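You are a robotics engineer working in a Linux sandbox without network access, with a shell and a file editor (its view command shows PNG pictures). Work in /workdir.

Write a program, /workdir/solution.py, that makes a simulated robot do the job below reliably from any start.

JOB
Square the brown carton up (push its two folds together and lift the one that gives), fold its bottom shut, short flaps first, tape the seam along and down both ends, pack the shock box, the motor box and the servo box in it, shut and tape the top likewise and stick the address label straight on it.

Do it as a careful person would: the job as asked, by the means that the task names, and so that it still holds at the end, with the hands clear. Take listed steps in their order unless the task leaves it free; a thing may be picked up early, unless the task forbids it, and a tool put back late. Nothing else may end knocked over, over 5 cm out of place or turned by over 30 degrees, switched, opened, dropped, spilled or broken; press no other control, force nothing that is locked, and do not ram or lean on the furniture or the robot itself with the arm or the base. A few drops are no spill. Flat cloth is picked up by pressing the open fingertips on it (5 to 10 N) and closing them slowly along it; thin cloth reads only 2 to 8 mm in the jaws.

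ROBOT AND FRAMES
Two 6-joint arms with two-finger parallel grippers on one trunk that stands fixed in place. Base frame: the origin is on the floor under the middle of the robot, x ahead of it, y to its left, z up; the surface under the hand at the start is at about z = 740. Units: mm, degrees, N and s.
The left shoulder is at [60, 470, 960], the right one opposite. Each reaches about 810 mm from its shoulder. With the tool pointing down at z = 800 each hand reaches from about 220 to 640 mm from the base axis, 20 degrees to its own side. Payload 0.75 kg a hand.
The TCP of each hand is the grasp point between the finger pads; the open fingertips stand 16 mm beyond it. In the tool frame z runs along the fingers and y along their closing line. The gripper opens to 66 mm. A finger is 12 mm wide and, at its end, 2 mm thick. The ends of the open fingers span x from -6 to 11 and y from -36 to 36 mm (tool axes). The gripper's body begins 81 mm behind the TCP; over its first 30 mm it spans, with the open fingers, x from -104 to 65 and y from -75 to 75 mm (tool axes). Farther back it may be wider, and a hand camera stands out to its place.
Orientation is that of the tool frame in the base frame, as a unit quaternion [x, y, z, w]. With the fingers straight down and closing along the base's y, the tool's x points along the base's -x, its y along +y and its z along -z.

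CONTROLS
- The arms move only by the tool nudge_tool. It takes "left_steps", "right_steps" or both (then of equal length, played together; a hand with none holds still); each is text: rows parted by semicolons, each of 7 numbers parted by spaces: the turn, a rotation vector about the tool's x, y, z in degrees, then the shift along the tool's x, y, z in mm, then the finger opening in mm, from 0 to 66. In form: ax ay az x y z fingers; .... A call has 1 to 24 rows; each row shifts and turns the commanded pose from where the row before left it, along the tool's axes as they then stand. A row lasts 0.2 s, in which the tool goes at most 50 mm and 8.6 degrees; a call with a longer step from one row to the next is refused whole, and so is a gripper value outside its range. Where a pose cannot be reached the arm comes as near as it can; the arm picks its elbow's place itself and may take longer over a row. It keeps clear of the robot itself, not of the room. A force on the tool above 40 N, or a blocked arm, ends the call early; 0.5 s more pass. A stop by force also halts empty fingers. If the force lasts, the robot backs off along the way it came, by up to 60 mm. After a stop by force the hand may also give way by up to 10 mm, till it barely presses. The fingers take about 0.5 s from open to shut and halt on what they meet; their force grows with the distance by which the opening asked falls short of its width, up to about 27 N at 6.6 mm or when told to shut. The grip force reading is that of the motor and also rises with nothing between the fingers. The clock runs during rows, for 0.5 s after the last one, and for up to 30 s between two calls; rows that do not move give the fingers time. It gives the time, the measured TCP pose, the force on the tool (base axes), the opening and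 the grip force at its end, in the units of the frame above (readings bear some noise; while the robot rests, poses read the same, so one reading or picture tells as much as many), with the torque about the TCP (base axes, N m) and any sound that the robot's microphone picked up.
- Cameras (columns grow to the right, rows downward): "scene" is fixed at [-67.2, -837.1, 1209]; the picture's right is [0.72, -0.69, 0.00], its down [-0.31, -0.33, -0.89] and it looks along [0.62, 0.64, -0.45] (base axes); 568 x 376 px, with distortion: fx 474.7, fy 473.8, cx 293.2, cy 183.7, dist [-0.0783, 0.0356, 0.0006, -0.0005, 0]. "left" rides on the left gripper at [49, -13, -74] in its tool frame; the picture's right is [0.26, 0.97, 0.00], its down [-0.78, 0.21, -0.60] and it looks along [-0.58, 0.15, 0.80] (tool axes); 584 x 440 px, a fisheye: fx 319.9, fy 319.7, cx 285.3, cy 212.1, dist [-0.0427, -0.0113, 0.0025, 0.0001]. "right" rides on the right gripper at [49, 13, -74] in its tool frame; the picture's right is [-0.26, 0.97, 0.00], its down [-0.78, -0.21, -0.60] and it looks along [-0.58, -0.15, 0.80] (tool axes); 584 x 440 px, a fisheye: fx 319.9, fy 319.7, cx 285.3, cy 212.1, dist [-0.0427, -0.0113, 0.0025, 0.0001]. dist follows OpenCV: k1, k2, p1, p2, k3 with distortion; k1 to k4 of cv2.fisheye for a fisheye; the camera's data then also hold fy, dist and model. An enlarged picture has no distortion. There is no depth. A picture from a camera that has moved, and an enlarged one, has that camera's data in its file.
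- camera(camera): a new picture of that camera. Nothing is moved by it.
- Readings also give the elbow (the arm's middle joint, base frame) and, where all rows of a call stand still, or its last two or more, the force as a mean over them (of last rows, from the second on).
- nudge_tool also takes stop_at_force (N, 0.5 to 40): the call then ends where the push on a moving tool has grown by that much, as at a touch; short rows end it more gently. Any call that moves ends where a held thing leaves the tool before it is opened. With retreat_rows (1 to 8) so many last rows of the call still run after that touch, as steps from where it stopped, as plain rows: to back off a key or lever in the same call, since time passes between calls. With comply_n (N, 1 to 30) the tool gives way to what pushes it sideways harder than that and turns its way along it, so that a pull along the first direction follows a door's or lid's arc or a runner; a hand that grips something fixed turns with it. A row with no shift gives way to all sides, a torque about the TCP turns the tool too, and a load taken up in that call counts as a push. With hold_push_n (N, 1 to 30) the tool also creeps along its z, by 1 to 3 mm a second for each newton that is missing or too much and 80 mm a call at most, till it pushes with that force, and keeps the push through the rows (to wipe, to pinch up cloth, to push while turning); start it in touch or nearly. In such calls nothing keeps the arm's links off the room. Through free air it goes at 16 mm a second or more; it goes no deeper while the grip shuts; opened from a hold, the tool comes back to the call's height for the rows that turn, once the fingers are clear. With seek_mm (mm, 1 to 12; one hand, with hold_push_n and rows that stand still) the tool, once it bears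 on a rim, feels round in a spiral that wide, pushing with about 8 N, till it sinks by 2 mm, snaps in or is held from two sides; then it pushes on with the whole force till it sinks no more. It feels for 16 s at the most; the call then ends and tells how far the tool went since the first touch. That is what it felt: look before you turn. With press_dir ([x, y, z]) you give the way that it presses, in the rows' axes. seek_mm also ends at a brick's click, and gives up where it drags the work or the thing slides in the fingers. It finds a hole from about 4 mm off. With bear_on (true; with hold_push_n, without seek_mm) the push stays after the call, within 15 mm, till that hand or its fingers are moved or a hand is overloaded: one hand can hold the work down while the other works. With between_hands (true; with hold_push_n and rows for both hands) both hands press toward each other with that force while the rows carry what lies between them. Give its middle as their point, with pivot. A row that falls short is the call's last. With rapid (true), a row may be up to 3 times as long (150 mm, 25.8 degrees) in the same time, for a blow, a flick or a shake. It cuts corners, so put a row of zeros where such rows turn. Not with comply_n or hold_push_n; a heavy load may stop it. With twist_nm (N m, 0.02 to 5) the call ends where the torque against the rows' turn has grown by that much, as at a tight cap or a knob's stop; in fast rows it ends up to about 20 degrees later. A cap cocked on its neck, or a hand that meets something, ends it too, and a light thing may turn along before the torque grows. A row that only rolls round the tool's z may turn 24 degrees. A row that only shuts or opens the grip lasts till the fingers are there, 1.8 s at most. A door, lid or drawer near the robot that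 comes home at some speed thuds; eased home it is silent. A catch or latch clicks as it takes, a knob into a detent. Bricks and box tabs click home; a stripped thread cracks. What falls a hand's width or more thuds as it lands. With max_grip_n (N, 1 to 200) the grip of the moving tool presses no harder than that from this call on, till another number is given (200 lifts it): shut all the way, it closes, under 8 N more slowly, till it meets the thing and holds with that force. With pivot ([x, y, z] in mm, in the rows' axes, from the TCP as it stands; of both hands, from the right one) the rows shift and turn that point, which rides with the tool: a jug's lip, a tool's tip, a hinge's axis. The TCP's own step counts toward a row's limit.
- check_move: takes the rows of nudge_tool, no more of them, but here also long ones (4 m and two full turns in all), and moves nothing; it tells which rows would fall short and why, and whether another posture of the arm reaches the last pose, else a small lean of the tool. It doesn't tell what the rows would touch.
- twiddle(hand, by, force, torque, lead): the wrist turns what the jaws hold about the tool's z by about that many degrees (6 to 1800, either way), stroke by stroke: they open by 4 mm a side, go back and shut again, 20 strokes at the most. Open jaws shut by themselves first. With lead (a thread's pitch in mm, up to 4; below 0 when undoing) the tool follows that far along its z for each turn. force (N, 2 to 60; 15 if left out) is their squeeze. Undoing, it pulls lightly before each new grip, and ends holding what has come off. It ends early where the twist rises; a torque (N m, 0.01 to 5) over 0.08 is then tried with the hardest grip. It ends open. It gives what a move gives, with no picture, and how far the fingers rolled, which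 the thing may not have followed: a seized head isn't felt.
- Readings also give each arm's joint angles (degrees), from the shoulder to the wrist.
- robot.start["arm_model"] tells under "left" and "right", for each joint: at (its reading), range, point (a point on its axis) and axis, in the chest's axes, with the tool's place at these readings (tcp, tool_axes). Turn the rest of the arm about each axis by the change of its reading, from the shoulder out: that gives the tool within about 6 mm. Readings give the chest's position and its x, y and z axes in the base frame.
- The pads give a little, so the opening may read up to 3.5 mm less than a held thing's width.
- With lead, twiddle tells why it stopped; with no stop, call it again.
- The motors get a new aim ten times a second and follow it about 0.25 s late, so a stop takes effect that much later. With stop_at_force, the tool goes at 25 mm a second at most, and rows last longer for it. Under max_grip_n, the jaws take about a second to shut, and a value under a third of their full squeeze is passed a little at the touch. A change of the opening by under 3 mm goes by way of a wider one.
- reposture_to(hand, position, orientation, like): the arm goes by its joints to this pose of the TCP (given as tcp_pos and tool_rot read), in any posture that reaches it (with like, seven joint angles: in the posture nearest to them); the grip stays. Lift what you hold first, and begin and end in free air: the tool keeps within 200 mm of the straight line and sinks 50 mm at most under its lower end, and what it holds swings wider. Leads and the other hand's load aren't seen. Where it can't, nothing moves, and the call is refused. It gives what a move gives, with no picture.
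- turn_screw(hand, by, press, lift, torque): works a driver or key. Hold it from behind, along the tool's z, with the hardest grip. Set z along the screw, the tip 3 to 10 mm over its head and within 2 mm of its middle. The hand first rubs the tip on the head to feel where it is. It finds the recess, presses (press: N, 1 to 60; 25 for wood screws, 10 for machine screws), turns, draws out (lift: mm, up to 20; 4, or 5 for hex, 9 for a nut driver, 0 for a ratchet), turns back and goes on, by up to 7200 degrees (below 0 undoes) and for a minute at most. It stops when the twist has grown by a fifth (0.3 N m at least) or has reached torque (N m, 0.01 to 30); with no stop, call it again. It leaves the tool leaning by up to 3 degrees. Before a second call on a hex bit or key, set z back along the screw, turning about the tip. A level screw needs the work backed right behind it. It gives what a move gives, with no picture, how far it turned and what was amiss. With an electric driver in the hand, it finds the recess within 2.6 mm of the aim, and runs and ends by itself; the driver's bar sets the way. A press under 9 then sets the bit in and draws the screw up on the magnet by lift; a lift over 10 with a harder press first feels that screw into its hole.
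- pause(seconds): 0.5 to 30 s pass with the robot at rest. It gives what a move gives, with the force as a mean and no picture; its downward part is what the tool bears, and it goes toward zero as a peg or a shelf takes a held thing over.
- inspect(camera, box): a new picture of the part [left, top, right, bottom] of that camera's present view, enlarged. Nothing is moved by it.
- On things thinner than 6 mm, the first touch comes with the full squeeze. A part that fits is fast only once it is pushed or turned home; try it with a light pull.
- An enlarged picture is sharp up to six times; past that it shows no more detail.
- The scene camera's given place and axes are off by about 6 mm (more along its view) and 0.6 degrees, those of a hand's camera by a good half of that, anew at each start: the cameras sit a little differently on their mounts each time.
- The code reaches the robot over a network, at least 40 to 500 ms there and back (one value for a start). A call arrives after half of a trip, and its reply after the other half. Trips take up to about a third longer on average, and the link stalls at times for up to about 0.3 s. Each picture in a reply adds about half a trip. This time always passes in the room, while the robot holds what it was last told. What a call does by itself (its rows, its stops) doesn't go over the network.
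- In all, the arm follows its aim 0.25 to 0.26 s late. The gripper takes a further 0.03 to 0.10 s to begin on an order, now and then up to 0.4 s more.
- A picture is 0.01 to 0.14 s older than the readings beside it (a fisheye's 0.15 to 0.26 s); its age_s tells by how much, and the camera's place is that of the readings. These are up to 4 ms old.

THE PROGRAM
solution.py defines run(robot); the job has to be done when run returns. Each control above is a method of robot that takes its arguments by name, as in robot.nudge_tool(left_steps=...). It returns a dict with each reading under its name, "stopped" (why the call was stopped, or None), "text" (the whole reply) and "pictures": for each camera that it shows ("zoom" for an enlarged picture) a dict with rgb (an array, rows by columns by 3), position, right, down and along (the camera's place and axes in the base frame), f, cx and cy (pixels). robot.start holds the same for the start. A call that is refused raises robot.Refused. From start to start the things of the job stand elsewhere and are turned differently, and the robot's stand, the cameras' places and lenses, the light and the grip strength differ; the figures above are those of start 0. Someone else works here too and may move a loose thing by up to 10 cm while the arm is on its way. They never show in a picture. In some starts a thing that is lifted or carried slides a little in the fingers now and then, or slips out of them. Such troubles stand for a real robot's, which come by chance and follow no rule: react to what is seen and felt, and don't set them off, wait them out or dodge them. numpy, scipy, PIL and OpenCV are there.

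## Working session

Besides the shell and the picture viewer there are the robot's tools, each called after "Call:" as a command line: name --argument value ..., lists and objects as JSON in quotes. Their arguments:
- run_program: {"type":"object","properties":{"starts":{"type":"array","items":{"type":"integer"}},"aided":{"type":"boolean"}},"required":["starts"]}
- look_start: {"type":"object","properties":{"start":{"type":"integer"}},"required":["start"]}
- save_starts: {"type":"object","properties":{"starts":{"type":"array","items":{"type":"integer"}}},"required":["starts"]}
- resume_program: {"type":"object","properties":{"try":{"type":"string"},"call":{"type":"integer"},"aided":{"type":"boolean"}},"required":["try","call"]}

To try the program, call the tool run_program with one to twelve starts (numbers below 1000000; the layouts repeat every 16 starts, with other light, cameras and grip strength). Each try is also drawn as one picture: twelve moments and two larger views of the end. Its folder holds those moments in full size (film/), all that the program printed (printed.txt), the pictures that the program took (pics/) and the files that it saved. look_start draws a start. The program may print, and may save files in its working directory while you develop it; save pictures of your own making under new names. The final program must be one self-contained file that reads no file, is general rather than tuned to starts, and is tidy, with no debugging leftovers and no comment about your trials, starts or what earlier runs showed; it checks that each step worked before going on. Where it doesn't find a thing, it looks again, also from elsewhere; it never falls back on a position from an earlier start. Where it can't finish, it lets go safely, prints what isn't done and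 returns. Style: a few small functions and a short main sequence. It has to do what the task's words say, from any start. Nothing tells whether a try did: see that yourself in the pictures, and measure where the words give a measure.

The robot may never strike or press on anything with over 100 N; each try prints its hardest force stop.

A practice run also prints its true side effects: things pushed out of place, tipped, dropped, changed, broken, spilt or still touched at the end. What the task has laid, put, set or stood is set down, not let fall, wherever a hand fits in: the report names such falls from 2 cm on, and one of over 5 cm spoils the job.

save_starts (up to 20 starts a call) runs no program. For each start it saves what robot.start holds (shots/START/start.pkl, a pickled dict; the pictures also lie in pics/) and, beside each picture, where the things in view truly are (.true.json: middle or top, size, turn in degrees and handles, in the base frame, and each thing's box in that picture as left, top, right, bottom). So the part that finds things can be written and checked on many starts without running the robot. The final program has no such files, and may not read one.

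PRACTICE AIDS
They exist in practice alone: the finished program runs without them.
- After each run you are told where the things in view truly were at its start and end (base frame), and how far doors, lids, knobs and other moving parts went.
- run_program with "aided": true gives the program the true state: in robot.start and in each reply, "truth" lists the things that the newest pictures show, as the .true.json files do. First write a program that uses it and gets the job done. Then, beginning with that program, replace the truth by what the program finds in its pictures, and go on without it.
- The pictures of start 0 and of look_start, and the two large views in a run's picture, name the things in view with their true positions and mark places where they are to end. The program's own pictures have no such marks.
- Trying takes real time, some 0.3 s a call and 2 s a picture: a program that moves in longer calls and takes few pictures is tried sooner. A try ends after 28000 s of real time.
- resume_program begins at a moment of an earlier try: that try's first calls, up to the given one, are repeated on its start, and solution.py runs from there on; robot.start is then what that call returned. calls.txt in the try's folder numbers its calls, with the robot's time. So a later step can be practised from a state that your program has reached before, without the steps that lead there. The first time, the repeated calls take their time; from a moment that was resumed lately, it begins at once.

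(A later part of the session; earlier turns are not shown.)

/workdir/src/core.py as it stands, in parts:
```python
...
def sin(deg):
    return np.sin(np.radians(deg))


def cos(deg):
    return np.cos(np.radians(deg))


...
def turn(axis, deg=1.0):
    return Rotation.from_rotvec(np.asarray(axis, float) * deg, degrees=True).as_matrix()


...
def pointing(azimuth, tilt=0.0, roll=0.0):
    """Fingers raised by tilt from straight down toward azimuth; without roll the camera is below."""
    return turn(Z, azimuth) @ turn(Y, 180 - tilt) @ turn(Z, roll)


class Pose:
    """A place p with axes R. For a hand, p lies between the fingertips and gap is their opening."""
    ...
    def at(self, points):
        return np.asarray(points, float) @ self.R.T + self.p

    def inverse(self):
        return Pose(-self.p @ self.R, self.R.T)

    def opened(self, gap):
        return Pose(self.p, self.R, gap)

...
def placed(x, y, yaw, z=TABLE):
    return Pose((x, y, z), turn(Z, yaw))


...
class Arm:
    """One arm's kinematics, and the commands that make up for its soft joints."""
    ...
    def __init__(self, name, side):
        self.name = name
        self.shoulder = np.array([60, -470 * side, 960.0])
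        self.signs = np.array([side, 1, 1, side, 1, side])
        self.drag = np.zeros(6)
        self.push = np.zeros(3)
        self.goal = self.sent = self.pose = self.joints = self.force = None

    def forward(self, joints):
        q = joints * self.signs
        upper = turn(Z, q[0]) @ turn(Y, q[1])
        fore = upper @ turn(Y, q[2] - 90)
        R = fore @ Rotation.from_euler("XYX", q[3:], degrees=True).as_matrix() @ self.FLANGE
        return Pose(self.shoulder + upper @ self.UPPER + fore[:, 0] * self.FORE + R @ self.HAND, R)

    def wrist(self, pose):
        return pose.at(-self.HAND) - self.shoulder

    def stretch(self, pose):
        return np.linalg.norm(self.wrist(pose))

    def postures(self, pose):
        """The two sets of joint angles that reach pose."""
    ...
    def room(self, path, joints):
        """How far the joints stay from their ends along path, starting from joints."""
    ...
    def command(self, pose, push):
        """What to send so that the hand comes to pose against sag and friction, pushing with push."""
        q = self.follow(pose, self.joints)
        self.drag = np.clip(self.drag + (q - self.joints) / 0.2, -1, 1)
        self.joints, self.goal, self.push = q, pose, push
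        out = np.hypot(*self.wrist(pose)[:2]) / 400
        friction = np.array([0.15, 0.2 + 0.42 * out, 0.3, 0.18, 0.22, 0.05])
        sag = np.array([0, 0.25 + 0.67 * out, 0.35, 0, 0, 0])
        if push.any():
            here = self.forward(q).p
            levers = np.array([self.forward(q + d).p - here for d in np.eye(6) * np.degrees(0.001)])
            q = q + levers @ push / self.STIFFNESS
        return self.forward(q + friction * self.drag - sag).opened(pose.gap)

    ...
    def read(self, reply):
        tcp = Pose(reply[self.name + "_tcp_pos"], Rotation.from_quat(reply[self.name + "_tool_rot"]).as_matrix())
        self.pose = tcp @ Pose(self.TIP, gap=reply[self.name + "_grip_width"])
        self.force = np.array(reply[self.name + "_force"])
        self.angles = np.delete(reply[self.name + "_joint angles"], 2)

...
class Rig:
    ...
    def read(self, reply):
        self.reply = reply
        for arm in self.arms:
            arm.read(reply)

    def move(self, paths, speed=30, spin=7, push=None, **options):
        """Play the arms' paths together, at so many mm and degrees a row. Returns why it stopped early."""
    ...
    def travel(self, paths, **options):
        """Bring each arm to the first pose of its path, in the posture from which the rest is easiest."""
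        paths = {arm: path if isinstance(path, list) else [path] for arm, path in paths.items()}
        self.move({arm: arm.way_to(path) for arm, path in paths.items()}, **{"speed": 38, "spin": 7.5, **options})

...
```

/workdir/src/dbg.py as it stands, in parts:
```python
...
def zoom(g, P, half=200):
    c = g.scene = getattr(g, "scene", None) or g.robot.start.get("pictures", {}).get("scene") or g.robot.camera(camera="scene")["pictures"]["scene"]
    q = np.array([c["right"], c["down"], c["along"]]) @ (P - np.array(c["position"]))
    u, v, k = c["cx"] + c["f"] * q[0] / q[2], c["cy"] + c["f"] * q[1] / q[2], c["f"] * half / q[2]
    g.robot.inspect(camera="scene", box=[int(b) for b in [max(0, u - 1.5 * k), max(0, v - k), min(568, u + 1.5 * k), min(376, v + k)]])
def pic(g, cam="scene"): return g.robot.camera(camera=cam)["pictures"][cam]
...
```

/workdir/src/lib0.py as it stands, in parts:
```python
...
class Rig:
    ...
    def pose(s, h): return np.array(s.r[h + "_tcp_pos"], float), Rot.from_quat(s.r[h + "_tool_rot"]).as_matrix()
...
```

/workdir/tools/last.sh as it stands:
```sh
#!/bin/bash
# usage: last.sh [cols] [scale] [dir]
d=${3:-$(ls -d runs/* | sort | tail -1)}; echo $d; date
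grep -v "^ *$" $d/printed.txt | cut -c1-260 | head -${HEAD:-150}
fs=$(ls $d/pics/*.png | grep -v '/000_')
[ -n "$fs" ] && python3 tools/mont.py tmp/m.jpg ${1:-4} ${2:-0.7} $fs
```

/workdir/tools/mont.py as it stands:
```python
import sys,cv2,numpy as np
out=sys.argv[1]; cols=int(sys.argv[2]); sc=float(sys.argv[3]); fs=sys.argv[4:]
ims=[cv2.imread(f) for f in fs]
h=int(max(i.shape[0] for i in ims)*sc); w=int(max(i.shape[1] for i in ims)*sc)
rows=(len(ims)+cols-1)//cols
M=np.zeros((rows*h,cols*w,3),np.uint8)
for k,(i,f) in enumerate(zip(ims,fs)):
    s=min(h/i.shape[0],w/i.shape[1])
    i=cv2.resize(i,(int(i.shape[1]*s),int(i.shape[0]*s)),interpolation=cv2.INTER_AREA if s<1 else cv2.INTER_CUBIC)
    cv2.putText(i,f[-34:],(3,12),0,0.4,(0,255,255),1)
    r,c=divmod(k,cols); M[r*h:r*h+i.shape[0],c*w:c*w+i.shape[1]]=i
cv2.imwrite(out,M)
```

View /workdir/tmp/m.jpg

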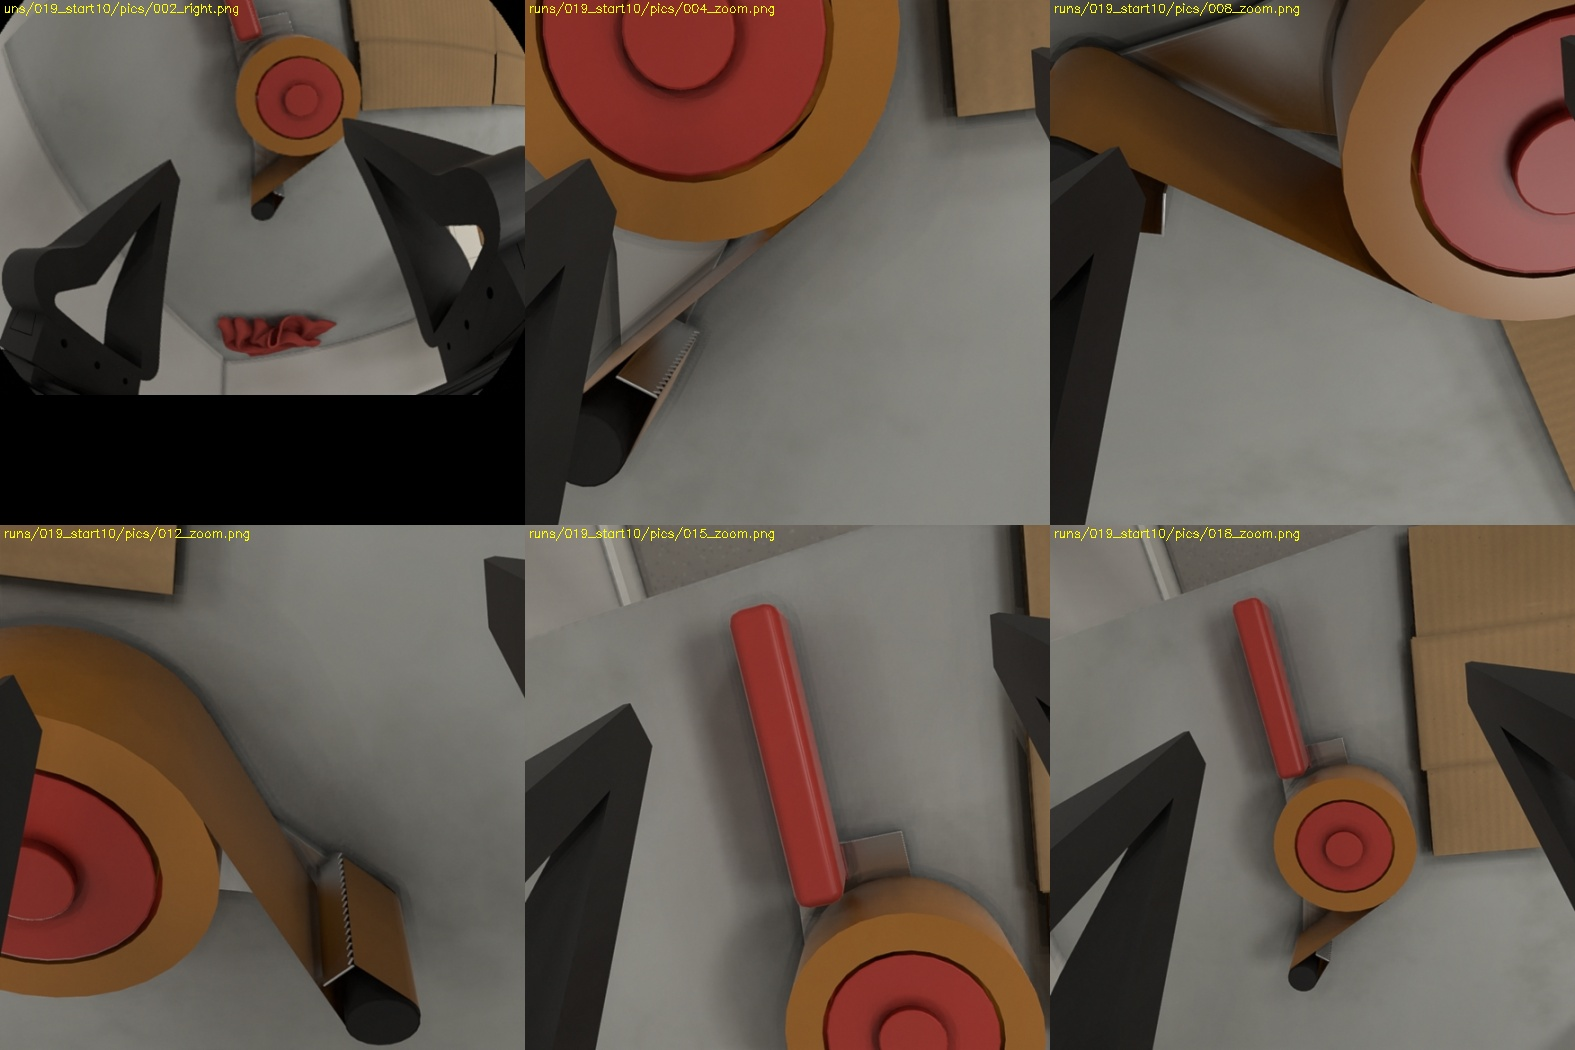

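```bash
cd /workdir; tail -3 runs/034_start6/calls.txt | cut -c1-150; cat > src/e1.py <<'E'
def gun(W,u,z,lam,v=0):
    gx=-Z*cos(lam)-X*sin(lam); gy=-X*cos(lam)+Z*sin(lam)
    return W@Pose((u,v,z),np.column_stack([gx,gy,np.cross(gx,gy)]))@Pose((-234.5,32.5,0))
def tellgun(g,grip):
    t=g.robot.truth["red tape gun"]; G=(g.right.pose@grip.inverse()).inverse()
    print("   gun in hand: handle",G.at(t["handles"][0]),"centre",G.at(t["centre"])-(93.5,17.6,0))
def main(g):
    L,R=g.arms
    t=g.robot.truth["inside"]; B=placed(*t["top"][:2],t["yaw"]+180,918)
    t=g.robot.truth["red tape gun"]; G=placed(*t["handles"][0][:2],t["yaw"],769)
    grip=Pose((45,0,-17),pointing(0,20,180),0)
    P=(G@grip).opened(55)
    g.move({R:R.goal+(-20,-70,30)})
    g.travel({R:[P+Z*110,P]}); pic(g,"right")
    g.move({R:[P+Z*50,P]},speed=15); pic(g,"right"); g.grip(R,0); pic(g,"right"); tellgun(g,grip)
    P=P.opened(0); g.move({R:[P+Z*20,P+Z*80]},speed=10); g.robot.pause(seconds=1); pic(g,"right"); tellgun(g,grip)
    S=gun(B,-160,-40,-25)@grip
    g.move({R:[P+(0,-40,160),S]},speed=20,spin=6); pic(g,"right"); tellgun(g,grip); pic(g); pic(g,"left")
E
python3 tools/mk.py e1.py runs/034_start6:100 v
```

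```text
98 190.9 s camera
99 191.3 s camera
100 191.8 s inspect
call 102  r[-22  25  99  64 100   3]
call 103  r[-12   4 113  34  67 -80]
call 104  r[  -3   -7  134    3   33 -162]
call 105 right/LIMIT=[  -1.   -8.  138.   -2.   28. -175.] r[  -1   -8  138   -2   28 -175]
call 107 right/LIMIT=[  -1.    4.  142.   -4.   13. -173.] right/finger/red tape gun=-28 r[  -1   15  143  -32    2 -146]
call 109 right/finger/red tape gun=-27 r[  -1   15  143  -32    2 -146]
call 111 right/finger/red tape gun=-28 right/LIMIT=[  -1.   -2.  140.   -3.   21. -175.] r[  -1   -2  140   -3   21 -175]
call 114 right/LIMIT=[  3. -22. 144. -68.  19. 177.] right/JUMP=[  3. -23. 145. 103. -16.   0.] r[ -5 -23 148   9 -11  62]
call 115  r[-25 -14 136 -82 -43  88]
```

```bash
cd /workdir; python3 tools/seam.py; python3 - <<'E'
import sys; sys.path.insert(0,'src')
from core import *
np.set_printoptions(precision=0,suppress=True,linewidth=200)
R=Arm("right",1)
def gun(W,u,z,lam):
    gx=-Z*cos(lam)-X*sin(lam); gy=-X*cos(lam)+Z*sin(lam)
    return W@Pose((u,0,z),np.column_stack([gx,gy,np.cross(gx,gy)]))@Pose((-234.5,32.5,0))
path=[(-130,-35,-25),(-105,12,-10),(0,12,0),(105,12,20),(117,0,45),(117,-55,45),(125,-55,15)]
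for gam in (0,20,35):
  for top in (918,845):
    print(gam,top)
    for p in path:
        P=gun(placed(400,-230,103,top),*p)@Pose((45,0,-17),pointing(0,gam,180))
        print('  ',p,P.p,R.wrist(P)+R.shoulder,R.postures(P)[1])
E
```

```text
0 -20 (400, -200) 75:12 90:14 165:19 180:8
0 -20 (420, -260) 60:10 75:11 150:8 165:16 180:4
0 0 (400, -200)
0 0 (420, -260) 75:7 165:9
0 20 (400, -200)
0 20 (420, -260)
0 35 (400, -200)
0 35 (420, -260)
180 -20 (400, -200) 105:3 120:12 135:10 150:3
180 -20 (420, -260) 105:6 120:10 135:4
180 0 (400, -200) 90:14 105:27 120:35 135:35 150:26 165:15
180 0 (420, -260) 75:7 90:18 105:29 120:32 135:27 150:18 165:8
180 20 (400, -200) 105:29 120:39 135:43 150:30 165:19
180 20 (420, -260) 90:24 105:34 120:42 135:34 150:12
180 35 (400, -200) 105:23 120:38 135:48 150:33
180 35 (420, -260) 105:34 120:48 135:43 150:28
0 918
   (-130, -35, -25) [ 470. -460. 1041.] [ 260. -509. 1044.] [-11. -11. 149. -31. -52.  45.]
   (-105, 12, -10) [ 455. -392. 1111.] [ 244. -441. 1114.] [  9. -26. 144.  -8. -28.  17.]
   (0, 12, 0) [ 424. -258. 1120.] [ 213. -306. 1122.] [ 47. -19. 137.  55. -43. -46.]
   (105, 12, 20) [ 385.  -90. 1119.] [ 175. -138. 1122.] [ 71.   4. 112.  75. -62. -80.]
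   (117, 0, 45) [ 365.   -4. 1075.] [ 154.  -51. 1077.] [  77.   21.   97.   77.  -67. -105.]
   (117, -55, 45) [ 365.   -4. 1020.] [ 154.  -51. 1022.] [ 77.  27. 100.  74. -70. -96.]
   (125, -55, 15) [ 384.  -87. 1054.] [ 174. -135. 1057.] [ 71.  11. 117.  69. -66. -62.]
0 845
   (-130, -35, -25) [ 470. -460.  968.] [ 260. -509.  971.] [-11.   7. 152. -26. -71.  34.]
   (-105, 12, -10) [ 455. -392. 1038.] [ 244. -441. 1041.] [  9. -13. 152.  -5. -49.  14.]
   (0, 12, 0) [ 424. -258. 1046.] [ 213. -306. 1050.] [ 47.  -8. 144.  43. -55. -28.]
   (105, 12, 20) [ 385.  -90. 1046.] [ 175. -138. 1049.] [ 71.  12. 118.  68. -66. -65.]
   (117, 0, 45) [ 365.   -4. 1002.] [ 154.  -51. 1004.] [ 77.  29. 100.  73. -70. -93.]
   (117, -55, 45) [365.  -4. 947.] [154. -51. 949.] [ 77.  36. 101.  71. -73. -85.]
   (125, -55, 15) [384. -87. 981.] [ 174. -135.  984.] [ 71.  21. 120.  64. -71. -50.]
20 918
   (-130, -35, -25) [ 470. -460. 1041.] [ 281. -537. 1111.] [-17. -16. 137. -79. -37.  89.]
   (-105, 12, -10) [ 455. -392. 1111.] [ 261. -450. 1187.] [   6.  -28.  131. -125.  -13.  133.]
   (0, 12, 0) [ 424. -258. 1120.] [ 227. -303. 1196.] [ 45. -22. 124. 108. -32. -99.]
   (105, 12, 20) [ 385.  -90. 1119.] [ 183. -110. 1191.] [  71.    5.   97.  105.  -63. -107.]
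   (117, 0, 45) [ 365.   -4. 1075.] [ 156.    3. 1129.] [  79.   27.   76.  102.  -77. -126.]
   (117, -55, 45) [ 365.   -4. 1020.] [ 156.    3. 1074.] [  79.   31.   81.  100.  -76. -117.]
   (125, -55, 15) [ 384.  -87. 1054.] [ 183. -113. 1129.] [ 71.   8. 105.  99. -59. -90.]
20 845
   (-130, -35, -25) [ 470. -460.  968.] [ 281. -537. 1038.] [-17.  -5. 144. -59. -44.  63.]
   (-105, 12, -10) [ 455. -392. 1038.] [ 261. -450. 1114.] [  6. -23. 142. -49. -14.  55.]
   (0, 12, 0) [ 424. -258. 1046.] [ 227. -303. 1123.] [ 45. -17. 135.  82. -30. -68.]
   (105, 12, 20) [ 385.  -90. 1046.] [ 183. -110. 1118.] [ 71.  10. 106.  98. -60. -92.]
   (117, 0, 45) [ 365.   -4. 1002.] [ 156.    3. 1056.] [  79.   32.   82.   99.  -75. -114.]
   (117, -55, 45) [365.  -4. 947.] [ 156.    3. 1001.] [  79.   37.   85.   97.  -74. -107.]
   (125, -55, 15) [384. -87. 981.] [ 183. -113. 1056.] [ 71.  15. 111.  91. -58. -74.]
35 918
   (-130, -35, -25) [ 470. -460. 1041.] [ 312. -551. 1156.] [ -18.  -14.  125. -113.  -43.  121.]
   (-105, 12, -10) [ 455. -392. 1111.] [ 289. -453. 1235.] [   4.  -24.  119. -156.  -33.  163.]
   (0, 12, 0) [ 424. -258. 1120.] [ 253. -297. 1246.] [  42.  -19.  112.  143.  -41. -133.]
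   (105, 12, 20) [ 385.  -90. 1119.] [ 205.  -88. 1238.] [  69.   10.   82.  124.  -72. -124.]
   (117, 0, 45) [ 365.   -4. 1075.] [ 174.   44. 1164.] [  77.   36.   54.  114.  -91. -140.]
   (117, -55, 45) [ 365.   -4. 1020.] [ 174.   44. 1109.] [  77.   38.   62.  114.  -87. -131.]
   (125, -55, 15) [ 384.  -87. 1054.] [ 206.  -95. 1176.] [  69.   10.   93.  121.  -63. -110.]
35 845
   (-130, -35, -25) [ 470. -460.  968.] [ 312. -551. 1083.] [-18.  -6. 134. -96. -39.  97.]
   (-105, 12, -10) [ 455. -392. 1038.] [ 289. -453. 1162.] [   4.  -21.  131. -141.  -21.  146.]
   (0, 12, 0) [ 424. -258. 1046.] [ 253. -297. 1173.] [  42.  -16.  124.  130.  -31. -116.]
   (105, 12, 20) [ 385.  -90. 1046.] [ 205.  -88. 1165.] [  69.   12.   93.  119.  -65. -112.]
   (117, 0, 45) [ 365.   -4. 1002.] [ 174.   44. 1091.] [  77.   39.   64.  114.  -86. -129.]
   (117, -55, 45) [365.  -4. 947.] [ 174.   44. 1036.] [  77.   42.   69.  113.  -82. -121.]
   (125, -55, 15) [384. -87. 981.] [ 206.  -95. 1103.] [ 69.  15. 101. 115. -57. -97.]
```

```bash
cd /workdir; python3 - <<'E'
s=open('src/e1.py').read()
s=s.replace("pointing(0,20,180),0)\n    P=(G@grip).opened(55)","pointing(0,0,180),0)\n    P=(G@grip@Pose(R=turn(Z,4))).opened(55)")
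s=s.replace("    g.move({R:[P+(0,-40,160),S]},speed=20,spin=6);","    g.move({R:P+(0,-80,230)},speed=20); g.travel({R:S},speed=25,spin=6);")
open('src/e1.py','w').write(s)
E
python3 tools/mk.py e1.py runs/034_start6:100 v
```

```text
call 102  r[-22  25  99  64 100   3]
call 103  r[-13  10 107  35  79 -79]
call 104  r[  -3    3  120    5   57 -160]
call 105 right/LIMIT=[  -2.    3.  122.   -0.   54. -174.] r[  -2    3  122    0   54 -174]
call 107 right/LIMIT=[  -2.   20.  127.   -0.   32. -174.] right/finger/red tape gun=-26 r[  -2   20  127    0   32 -174]
call 109 right/LIMIT=[  -2.   20.  127.   -0.   32. -174.] right/finger/red tape gun=-25 r[  -2   20  127    0   32 -174]
call 111 right/LIMIT=[  -2.    6.  124.   -0.   48. -174.] right/finger/red tape gun=-27 r[  -2    6  124    0   48 -174]
call 114 right/LIMIT=[-16.  -5. 105. 180. -78.  -8.] right/JUMP=[ -8.  -1. 118. 180. -61.  -0.] r[-16  -5 105 180 -78  -8]
call 115 right/JUMP=[ -16.   -7.  109. -160.  -74.    1.] right/LIMIT=[-16.  -6. 108.  17.  75. 179.] r[ -18   -7  130 -100  -65   25]
call 116  r[-20 -10 148 -40 -56  50]
```

```bash
cd /workdir; python3 - <<'E'
s=open('src/e1.py').read()
s=s.replace("turn(Z,4)","turn(Z,6)").replace("P+(0,-80,230)","P+(0,0,230)")
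open('src/e1.py','w').write(s)
E
python3 tools/mk.py e1.py runs/034_start6:100 v
```

```text
call 102  r[-22  25  99  64 100   3]
call 103  r[-12  10 107  33  78 -81]
call 104  r[  -2    3  121    2   55 -165]
call 105  r[  -2    3  122    0   54 -172]
call 107 right/finger/red tape gun=-26 r[  -2   20  127    0   32 -172]
call 109 right/finger/red tape gun=-25 r[  -2   20  127    0   32 -172]
call 111 right/finger/red tape gun=-28 r[  -2    6  124    0   48 -172]
call 114  r[  -2   -7  108    0   77 -172]
call 115  r[ -12   -8  131   80   65 -148]
call 116  r[ -20  -10  148  140   56 -130]
```

```bash
cd /workdir; python3 - <<'E'
s=open('src/e1.py').read()
s=s.replace("g.travel({R:S},speed=25","g.travel({R:[S]+[gun(B,*p)@grip for p in [(-105,12,-10),(0,12,0),(105,12,20),(117,0,45)]]},speed=25")
open('src/e1.py','w').write(s)
E
python3 tools/mk.py e1.py runs/034_start6:100 v; python3 - <<'E'
import sys; sys.path.insert(0,'/workdir/src')
from core import *
np.set_printoptions(precision=0,suppress=True,linewidth=200)
R=Arm("right",1)
R.joints=np.array([-2,-7,108,0,77,-172.]); R.goal=R.forward(R.joints)
end=np.array([-20,-10,148,-40,-56,50.])
for s in np.linspace(0,1,11):
    P=R.forward(R.joints+(end-R.joints)*s); G=P@Pose((45,0,-17),pointing(0,0,180)).inverse()
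    print(P.p,G.at((234,-32,0)),G.at((-60,0,0)))
E
```

```text
call 102  r[-22  25  99  64 100   3]
call 103  r[-12  10 107  33  78 -81]
call 104  r[  -2    3  121    2   55 -165]
call 105  r[  -2    3  122    0   54 -172]
call 107 right/finger/red tape gun=-26 r[  -2   20  127    0   32 -172]
call 109 right/finger/red tape gun=-25 r[  -2   20  127    0   32 -172]
call 111 right/finger/red tape gun=-28 r[  -2    6  124    0   48 -172]
call 114  r[  -2   -7  108    0   77 -172]
call 115  r[ -9 -10 120 -15  27 -89]
call 116 right/JUMP=[-13. -12. 129. -24.  -2. -40.] r[-16 -12 137 -30 -23  -6]
call 117  r[-20  -9 148 -40 -57  50]
[ 387. -482.  992.] [ 567. -546. 1015.] [ 283. -464. 1005.]
[ 415. -509.  978.] [ 550. -635. 1033.] [ 326. -452.  973.]
[ 440. -533.  972.] [ 509. -698. 1042.] [ 379. -448.  954.]
[ 461. -552.  971.] [ 460. -735. 1031.] [ 433. -451.  952.]
[ 478. -565.  974.] [ 419. -746.  999.] [ 481. -459.  968.]
[ 491. -570.  981.] [ 396. -735.  951.] [ 513. -468. 1001.]
[ 498. -568.  990.] [ 395. -702.  898.] [ 527. -479. 1041.]
[ 500. -558. 1001.] [ 411. -647.  856.] [ 523. -492. 1081.]
[ 496. -541. 1014.] [ 432. -571.  835.] [ 505. -507. 1114.]
[ 485. -519. 1027.] [ 442. -482.  843.] [ 481. -524. 1133.]
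[ 466. -494. 1042.] [ 428. -392.  883.] [ 457. -540. 1138.]
```

Call:
resume_program --try "runs/034_start6" --call 100 --aided true

```text
start 6: the program ran to its end; ended at 238 s after 20 calls; force stops 0; side effects: parcel back bottom is still touched; parcel front bottom is still touched; tape gun is still touched; picture: runs/035_start6/film.png
truly, at the start (base frame, mm): brown carton middle [503.0, -113.0, 742.0], turned -97.0 degrees; shock box middle [409.0, 196.0, 758.0], turned -77.0 degrees; brown carton inside top [459.0, -108.0, 818.0], turned -97.0 degrees; motor box middle [344.0, 120.0, 767.0], turned -77.0 degrees; servo box middle [319.0, 233.0, 762.0], turned -77.0 degrees; address label middle [585.0, 154.0, 815.0], turned -96.0 degrees; spares board middle [370.0, 177.0, 743.0], turned -77.0 degrees; brown carton left bottom flap middle [423.0, -73.0, 748.0], turned to 0.0 degrees (shut 90.0, open 0.0); brown carton front bottom flap middle [415.0, -103.0, 742.0], turned to 0.0 degrees (shut 90.0, open 0.0); brown carton back bottom flap middle [398.0, -252.0, 751.0], turned to 0.0 degrees (shut 90.0, open 0.0); brown carton left wall middle [507.0, -83.0, 748.0], turned to 2.0 degrees (shut 90.0, open 0.0); label feeder middle [611.0, 151.0, 777.0], turned -96.0 degrees; brown carton right bottom flap middle [398.0, -282.0, 744.0], turned to -0.0 degrees (shut 90.0, open 0.0); brown carton back wall middle [486.0, -262.0, 751.0], turned to 178.0 degrees (shut 90.0, open 0.0); brown carton left top flap middle [591.0, -93.0, 748.0], turned to 0.0 degrees (shut 90.0, open 0.0); brown carton front top flap middle [592.0, -124.0, 742.0], turned to 0.0 degrees (shut 90.0, open 0.0)
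truly, at the end (base frame, mm): brown carton middle [319.0, -251.0, 866.0], turned -78.0 degrees; shock box middle [409.0, 196.0, 758.0], turned -77.0 degrees; brown carton inside top [394.0, -236.0, 911.0], turned -78.0 degrees; motor box middle [344.0, 120.0, 767.0], turned -77.0 degrees; servo box middle [319.0, 233.0, 762.0], turned -77.0 degrees; address label middle [585.0, 154.0, 815.0], turned -96.0 degrees; brown carton left bottom flap middle [379.0, -172.0, 912.0], turned to 91.0 degrees (shut 90.0, open 0.0); brown carton left wall middle [373.0, -134.0, 866.0], turned to 87.4 degrees (shut 90.0, open 0.0); brown carton front bottom flap middle [356.0, -244.0, 918.0], turned to 88.8 degrees (shut 90.0, open 0.0); brown carton back bottom flap middle [433.0, -234.0, 917.0], turned to 90.4 degrees (shut 90.0, open 0.0); red tape gun middle [492.0, -489.0, 984.0], turned 32.0 degrees; brown carton back wall middle [470.0, -226.0, 866.0], turned to 92.6 degrees (shut 90.0, open 0.0); brown carton right bottom flap middle [410.0, -306.0, 910.0], turned to 94.8 degrees (shut 90.0, open 0.0); brown carton left top flap middle [373.0, -134.0, 781.0], turned to -0.9 degrees (shut 90.0, open 0.0); brown carton front top flap middle [319.0, -251.0, 778.0], turned to 1.0 degrees (shut 90.0, open 0.0); brown carton back top flap middle [470.0, -226.0, 778.0], turned to -0.1 degrees (shut 90.0, open 0.0)
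truly, parts that move: brown carton left bottom flap turns from 90 (shut) to 0 (open) degrees: 0 at the start, 0 to 91 on the way, 91 at the end; brown carton front bottom flap turns from 90 (shut) to 0 (open) degrees: 0 at the start, 0 to 88.8 on the way, 88.8 at the end; brown carton back bottom flap turns from 90 (shut) to 0 (open) degrees: 0 at the start, -15.7 to 90.4 on the way, 90.4 at the end; brown carton left wall turns from 90 (shut) to 0 (open) degrees: 2 at the start, 2 to 87.5 on the way, 87.4 at the end; brown carton right bottom flap turns from 90 (shut) to 0 (open) degrees: -0 at the start, -0 to 94.8 on the way, 94.8 at the end; brown carton back wall turns from 90 (shut) to 0 (open) degrees: 178 at the start, 92.5 to 178 on the way, 92.6 at the end; brown carton left top flap turns from 90 (shut) to 0 (open) degrees: 0 at the start, -1 to 0 on the way, -0.9 at the end; brown carton front top flap turns from 90 (shut) to 0 (open) degrees: 0 at the start, -1 to 1.1 on the way, 1 at the end
```

```bash
cd /workdir; tools/last.sh 4 0.7
```

```text
runs/035_start6
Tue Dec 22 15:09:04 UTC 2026
102 main r [451 -420 977] e[-0.3 1.3 -1.2] r[0 1 0] F[0 0 -4] g24.2
103 main r [411 -429 921] e[-0.3 0.  0.6] r[0 0 0] F[6 -2 -2] g55.5
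104 main r [387 -478 868] e[0.2 -0.5 1.5] r[0 0 0] F[6 -1 -1] g55.5
105 main r [385 -480 864] e[0.5 0.1 1.9] r[0 0 0] F[6 0 -1] g55.5
106   T: label[585 154 815]y-96.0t0 carton[ 319 -251  866]y-78.0t90 bbf=90 bw=93 fbf=89 in[ 394 -236  911] lbf=91 ltf=-1 lw=87 rbf=95 rtf=0 rw=87 motor[344 120 767]y-77.0t0 gun[ 435 -467  769]y-4.0t0 servo[319 233 762]y-77.0t0 shock[409 196 758]y-77.0t0
107 main r [386 -479 754] e[1.6 0.9 1.9] r[0 0 0] F[2 -1 2] g55.5
109 main r [386 -480 753] e[1.1 0.6 1. ] r[0 0 1] F[-2 1 5] g21.8
110   T: gun[ 435 -468  769]y-8.0t0
   gun in hand: handle [-1.4 -0.9 -0.8] centre [-1.9  1.6 -1.2]
111 main r [380 -479 828] e[-4.6 0.9 -3.9] r[0 1 0] F[0 0 -8] g21.7
113   T: gun[ 431 -471  825]y-11.0t24
   gun in hand: handle [ 7.4  1.  17.2] centre [  0.2  -1.1 -19.2]
114 main r [381 -479 977] e[-3.7 0.7 -4.6] r[0 1 0] F[1 0 -8] g21.5
115 main r [486 -563 997] e[-2.9 0.9 -7.4] r[1 2 -1] F[6 -1 -4] g21.5
116 main r [503 -552 1021] e[-1.5 0.3 -8.1] r[1 1 0] F[6 -1 -4] g21.5
117 main r [466 -495 1031] e[-1.1 0.9 -5.1] r[-1 1 0] F[1 1 -2] g21.5
118   T: btf=0 ftf=1 gun[ 492 -489  985]y32.0t133
   gun in hand: handle [27.6  1.7 26.8] centre [ -7.1   0.8 -45.1]
120   T: gun[ 492 -489  984]y32.0t133
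```

View /workdir/tmp/m.jpg

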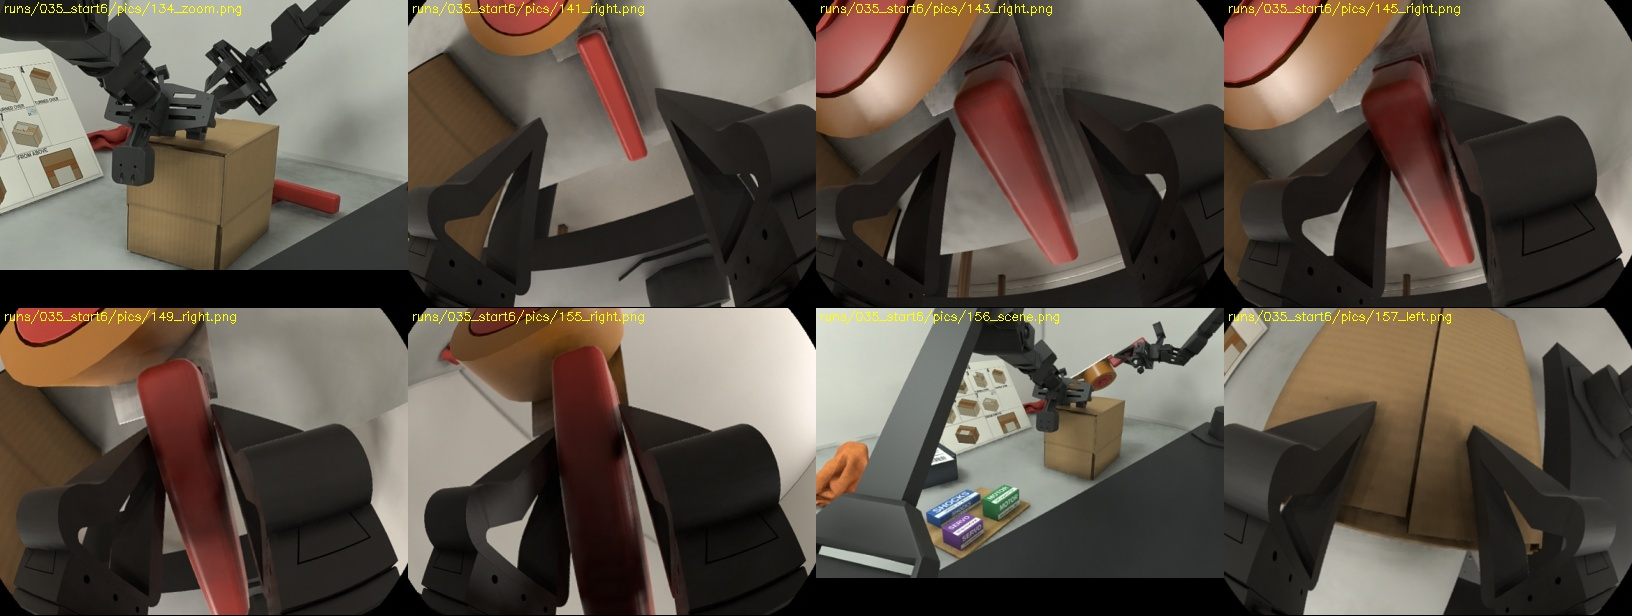

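```bash
cd /workdir; python3 - <<'E'
import sys; sys.path.insert(0,'src')
from core import *
np.set_printoptions(precision=0,suppress=True,linewidth=200)
R=Arm("right",1)
def gun(W,u,z,lam):
    gx=-Z*cos(lam)-X*sin(lam); gy=-X*cos(lam)+Z*sin(lam)
    return W@Pose((u,0,z),np.column_stack([gx,gy,np.cross(gx,gy)]))@Pose((-234.5,32.5,0))
path=[(-130,-35,-25),(-105,12,-10),(0,12,0),(105,12,20),(117,0,40),(117,-55,40),(125,-55,15)]
for gam in (42,50,58):
 for Wp in ((380,-180),(400,-240),(400,-280),(440,-240)):
  out=[]
  for sig in (90,105,120,135):
    P=[gun(placed(*Wp,sig,918),*p)@Pose((45,0,-17),pointing(0,gam,180)) for p in path]
    out.append(f"{sig}: m{R.room(P,R.postures(P[0])[0]):.0f} s{max(R.stretch(p) for p in P):.0f}")
  print(gam,Wp,*out,sep=' | ')
for p in path:
    P=gun(placed(394,-236,102,918),*p)@Pose((45,0,-17),pointing(0,50,180))
    print('  ',p,P.p,R.wrist(P)+R.shoulder,R.postures(P)[0],round(R.stretch(P)))
E
```

```text
42 | (380, -180) | 90: m-2 s668 | 105: m-2 s609 | 120: m41 s542 | 135: m54 s484
42 | (400, -240) | 90: m-2 s621 | 105: m34 s559 | 120: m47 s492 | 135: m49 s508
42 | (400, -280) | 90: m24 s586 | 105: m38 s524 | 120: m49 s457 | 135: m47 s516
42 | (440, -240) | 90: m-2 s634 | 105: m35 s569 | 120: m51 s498 | 135: m40 s544
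50 | (380, -180) | 90: m-2 s691 | 105: m-2 s635 | 120: m31 s571 | 135: m46 s511
50 | (400, -240) | 90: m-2 s645 | 105: m24 s586 | 120: m39 s520 | 135: m45 s534
50 | (400, -280) | 90: m-2 s611 | 105: m30 s552 | 120: m42 s486 | 135: m41 s541
50 | (440, -240) | 90: m-2 s660 | 105: m17 s597 | 120: m42 s528 | 135: m35 s570
58 | (380, -180) | 90: m-2 s713 | 105: m-2 s660 | 120: m16 s598 | 135: m37 s538
58 | (400, -240) | 90: m-2 s669 | 105: m-2 s612 | 120: m30 s548 | 135: m36 s559
58 | (400, -280) | 90: m-2 s635 | 105: m20 s578 | 120: m34 s514 | 135: m32 s565
58 | (440, -240) | 90: m-2 s684 | 105: m-2 s624 | 120: m33 s556 | 135: m19 s595
   (-130, -35, -25) [ 460. -467. 1041.] [ 342. -564. 1193.] [-19. -10. 114.  46.  57. -41.] 377
   (-105, 12, -10) [ 446. -399. 1111.] [ 318. -455. 1276.] [  3. -19. 106.  16.  54. -10.] 408
   (0, 12, 0) [ 417. -264. 1120.] [ 284. -293. 1287.] [ 38. -14. 100. -20.  59.  31.] 434
   (105, 12, 20) [ 382.  -96. 1119.] [ 236.  -69. 1276.] [ 66.  16.  65. -43.  87.  45.] 541
   (117, 0, 40) [ 366.  -23. 1084.] [ 210.   54. 1212.] [ 74.  46.  27. -57. 107.  29.] 600
   (117, -55, 40) [ 366.  -23. 1029.] [ 210.   54. 1157.] [ 74.  42.  45. -54.  99.  41.] 579
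   (125, -55, 15) [ 381.  -93. 1054.] [ 238.  -79. 1216.] [ 65.  14.  80. -41.  74.  55.] 500
```

```bash
cd /workdir; python3 - <<'E'
s=open('src/core.py').read()
s=s.replace("        self.push = np.zeros(3)\n        self.goal = self.sent","        self.push = np.zeros(3)\n        self.point = np.zeros(3)    # where the push acts, in the hand's axes\n        self.goal = self.sent")
s=s.replace("here = self.forward(q).p\n","here = self.forward(q).at(self.point)\n").replace("self.forward(q + d).p - here","self.forward(q + d).at(self.point) - here")
open('src/core.py','w').write(s)
E
cat > src/e1.py <<'E'
ROLLER=np.array((234.5,-32.5,0))
def gun(W,u,z,lam,v=0):
    gx=-Z*cos(lam)-X*sin(lam); gy=-X*cos(lam)+Z*sin(lam)
    return W@Pose((u,v,z),np.column_stack([gx,gy,np.cross(gx,gy)]))@Pose(-ROLLER)
def gripof(gam): return Pose((42,0,-15.7),turn(Y,-gam))@Pose((3,0,-1.3),pointing(0,0,180),0)
def tellgun(g,B):
    pic(g,"right")
    if "DRY" in globals(): return gripof(50)
    t=g.robot.truth["red tape gun"]; G=(g.right.pose@gripof(0).inverse()).inverse()
    h,c=G.at(t["handles"][0]),G.at(t["centre"]); d=c-h; gam=np.degrees(np.arctan2(-d[2],d[0])); tw=np.degrees(np.arcsin(d[1]/95.1))-10.7
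    T=G.inverse()@Pose(h,turn(Y,gam)@turn(Z,tw))
    print(f"   gun gam {gam:.0f} twist {tw:.0f} roller in B",B.inverse().at(T.at(ROLLER)),[ {k:v for k,v in t.items() if k!='box'} for n,t in g.robot.truth.items() if 'tape' in n and 'gun' not in n])
    return gripof(gam)
def main(g):
    L,R=g.arms
    t=g.robot.truth["inside"]; B=placed(*t["top"][:2],t["yaw"]+180,919)
    grip=tellgun(g,B); R.point=grip.inverse().at(ROLLER)
    P=lambda *a:[gun(B,*p)@grip for p in a]
    g.travel({R:P((-165,-45,-25),(-105,12,-10),(0,12,0),(105,12,20))},speed=25,spin=6,push={R:Z*4})
    grip=tellgun(g,B); g.move({R:P((-150,-45,-25))},push={R:Z*4}); tellgun(g,B); pic(g,"left")
    g.move({R:P((-135,-45,-25),(-117,-45,-25))},speed=5,push={R:Z*4}); g.move({R:P((-117,-45,-25))*3},push={R:B.R@(4,0,4)}); tellgun(g,B)
    g.move({R:P((-117,-5,-22))},speed=5,push={R:B.R@(4,0,5)}); tellgun(g,B); pic(g,"left")
    g.move({R:P((-114,8,-17))},speed=4,push={R:B.R@(4,0,3)})
    g.move({R:P((-104,12,-12),(-85,12,-10))},speed=4,push={R:B.R@(2,0,-3)}); tellgun(g,B); pic(g,"left")
    g.move({R:P((0,12,-10))},speed=6,push={R:B.R@(2,0,-3)}); tellgun(g,B); pic(g,"left"); zoom(g,B.p)
E
python3 tools/mk.py e1.py runs/035_start6:114 v
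```

```text
call 117  r[-17  -8 109  32  65 -88]
call 118  r[-24  -7 112  49  60 -45]
call 120  r[-22 -10 114  48  58 -44]
call 123  r[-16 -13 117  47  54 -39]
call 124  r[-15 -13 117  48  55 -37]
call 126  r[-12 -16 110  41  59 -27]
call 129  r[ -6 -18 107  32  57 -19]
call 130  r[  8 -21 107  13  54  -4]
call 133  r[ 27 -18 105  -2  52  20]
```

Call:
resume_program --try "runs/035_start6" --call 114 --aided true

```text
start 6: the program ran to its end; ended at 254 s after 23 calls; force stops 0; side effects: parcel back bottom is still touched; parcel front bottom is still touched; tape gun is still touched; picture: runs/036_start6/film.png
truly, at the start (base frame, mm): brown carton middle [503.0, -113.0, 742.0], turned -97.0 degrees; shock box middle [409.0, 196.0, 758.0], turned -77.0 degrees; brown carton inside top [459.0, -108.0, 818.0], turned -97.0 degrees; motor box middle [344.0, 120.0, 767.0], turned -77.0 degrees; servo box middle [319.0, 233.0, 762.0], turned -77.0 degrees; address label middle [585.0, 154.0, 815.0], turned -96.0 degrees; spares board middle [370.0, 177.0, 743.0], turned -77.0 degrees; brown carton left bottom flap middle [423.0, -73.0, 748.0], turned to 0.0 degrees (shut 90.0, open 0.0); brown carton front bottom flap middle [415.0, -103.0, 742.0], turned to 0.0 degrees (shut 90.0, open 0.0); brown carton back bottom flap middle [398.0, -252.0, 751.0], turned to 0.0 degrees (shut 90.0, open 0.0); brown carton left wall middle [507.0, -83.0, 748.0], turned to 2.0 degrees (shut 90.0, open 0.0); label feeder middle [611.0, 151.0, 777.0], turned -96.0 degrees; brown carton right bottom flap middle [398.0, -282.0, 744.0], turned to -0.0 degrees (shut 90.0, open 0.0); brown carton back wall middle [486.0, -262.0, 751.0], turned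 to 178.0 degrees (shut 90.0, open 0.0); brown carton left top flap middle [591.0, -93.0, 748.0], turned to 0.0 degrees (shut 90.0, open 0.0); brown carton front top flap middle [592.0, -124.0, 742.0], turned to 0.0 degrees (shut 90.0, open 0.0)
truly, at the end (base frame, mm): brown carton middle [300.0, -206.0, 866.0], turned -89.0 degrees; shock box middle [409.0, 196.0, 758.0], turned -77.0 degrees; brown carton inside top [377.0, -205.0, 911.0], turned -89.0 degrees; motor box middle [344.0, 120.0, 767.0], turned -77.0 degrees; servo box middle [319.0, 233.0, 762.0], turned -77.0 degrees; address label middle [585.0, 154.0, 815.0], turned -96.0 degrees; brown carton left bottom flap middle [374.0, -139.0, 912.0], turned to 91.1 degrees (shut 90.0, open 0.0); brown carton back bottom flap middle [415.0, -211.0, 917.0], turned to 90.4 degrees (shut 90.0, open 0.0); brown carton front bottom flap middle [338.0, -205.0, 918.0], turned to 89.1 degrees (shut 90.0, open 0.0); red tape gun middle [412.0, -346.0, 1057.0], turned -119.0 degrees; brown carton left wall middle [376.0, -101.0, 866.0], turned to 87.4 degrees (shut 90.0, open 0.0); brown carton back wall middle [453.0, -210.0, 866.0], turned to 92.6 degrees (shut 90.0, open 0.0); brown carton right bottom flap middle [379.0, -277.0, 910.0], turned to 94.8 degrees (shut 90.0, open 0.0); brown carton right wall middle [378.0, -315.0, 866.0], turned to 87.4 degrees (shut 90.0, open 0.0); brown carton left top flap middle [376.0, -101.0, 781.0], turned to -0.9 degrees (shut 90.0, open 0.0); brown carton front top flap middle [300.0, -206.0, 778.0], turned to 0.3 degrees (shut 90.0, open 0.0)
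truly, parts that move: brown carton left bottom flap turns from 90 (shut) to 0 (open) degrees: 0 at the start, 0 to 91.1 on the way, 91.1 at the end; brown carton front bottom flap turns from 90 (shut) to 0 (open) degrees: 0 at the start, 0 to 89.1 on the way, 89.1 at the end; brown carton back bottom flap turns from 90 (shut) to 0 (open) degrees: 0 at the start, 0 to 90.4 on the way, 90.4 at the end; brown carton left wall turns from 90 (shut) to 0 (open) degrees: 2 at the start, 2 to 87.4 on the way, 87.4 at the end; brown carton right bottom flap turns from 90 (shut) to 0 (open) degrees: -0 at the start, -0 to 94.8 on the way, 94.8 at the end; brown carton back wall turns from 90 (shut) to 0 (open) degrees: 178 at the start, 92.6 to 178 on the way, 92.6 at the end; brown carton left top flap turns from 90 (shut) to 0 (open) degrees: 0 at the start, -1 to 0 on the way, -0.9 at the end; brown carton front top flap turns from 90 (shut) to 0 (open) degrees: 0 at the start, 0 to 1.1 on the way, 0.3 at the end
```

```bash
cd /workdir; tools/last.sh 4 0.7
```

```text
runs/036_start6
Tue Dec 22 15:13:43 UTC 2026
116   T: label[585 154 815]y-96.0t0 carton[ 319 -251  866]y-78.0t90 bbf=90 bw=93 fbf=89 ftf=1 in[ 394 -236  911] lbf=91 ltf=-1 lw=87 rbf=95 rw=87 motor[344 120 767]y-77.0t0 gun[ 425 -471  958]y-11.0t43 servo[319 233 762]y-77.0t0 shock[409 196 758]y-77.0t0
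   gun gam 43 twist -2 roller in B [-324.5  -54.9  -57.6] []
117 main r [444 -473 1017] e[0.2 -0.2 -0.2] r[0 0 0] F[5 -1 -3] g21.5
118 main r [465 -500 1031] e[-0.7 1.4 -1. ] r[1 1 0] F[6 -3 -5] g21.5
119   T: gun[ 449 -495  983]y105.0t89
   gun gam 42 twist -1 roller in B [-156.5    1.3  -38.4] []
120 main r [462 -485 1032] e[0.2 1.5 -0.3] r[1 1 -1] F[5 -3 -4] g21.5
121   T: gun[ 447 -480  984]y103.0t89
   gun gam 43 twist -1 roller in B [-140.7   -1.7  -38. ] []
122   T: gun[ 446 -480  983]y103.0t89
123 main r [456 -462 1031] e[0.6 -7.8 -1. ] r[-1 0 -1] F[6 -6 -2] g21.5
124 main r [455 -457 1030] e[-0.7 -2.2 -1.5] r[0 0 0] F[5 -8 -2] g22.2 heard: rip
125   T: gun[ 440 -455  982]y102.0t90
   gun gam 42 twist 2 roller in B [-123.2    1.5  -47.9] []
126 main r [452 -445 1075] e[-1.8 1.7 -2.2] r[1 1 0] F[3 -4 -8] g22.4 heard: rip
127   T: gun[ 438 -447 1025]y99.0t90
   gun gam 44 twist 5 roller in B [-124.8   -0.9  -12.2] []
128   T: gun[ 438 -447 1026]y99.0t90
129 main r [448 -427 1095] e[-1.5 2.1 -4. ] r[1 1 0] F[2 -5 -5] g22.4
130 main r [439 -391 1099] e[-0.1 -11.2 -12.7] r[-4 1 1] F[2 -6 -6] g22.3
131   T: in[ 394 -235  911] gun[ 429 -409 1052]y68.0t91
   gun gam 45 twist 5 roller in B [-123.2    1.9   -6.7] []
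132   T: gun[ 429 -409 1052]y67.0t91
133 main r [424 -311 1099] e[2.5 -14.3 -13.1] r[-6 0 2] F[-3 -11 -6] g27.6
134   T: carton[ 300 -206  866]y-89.0t90 ftf=0 in[ 377 -205  911] gun[ 412 -346 1057]y-119.0t77
   gun gam 35 twist 15 roller in B [-91.1  29.2  -8.5] []
```

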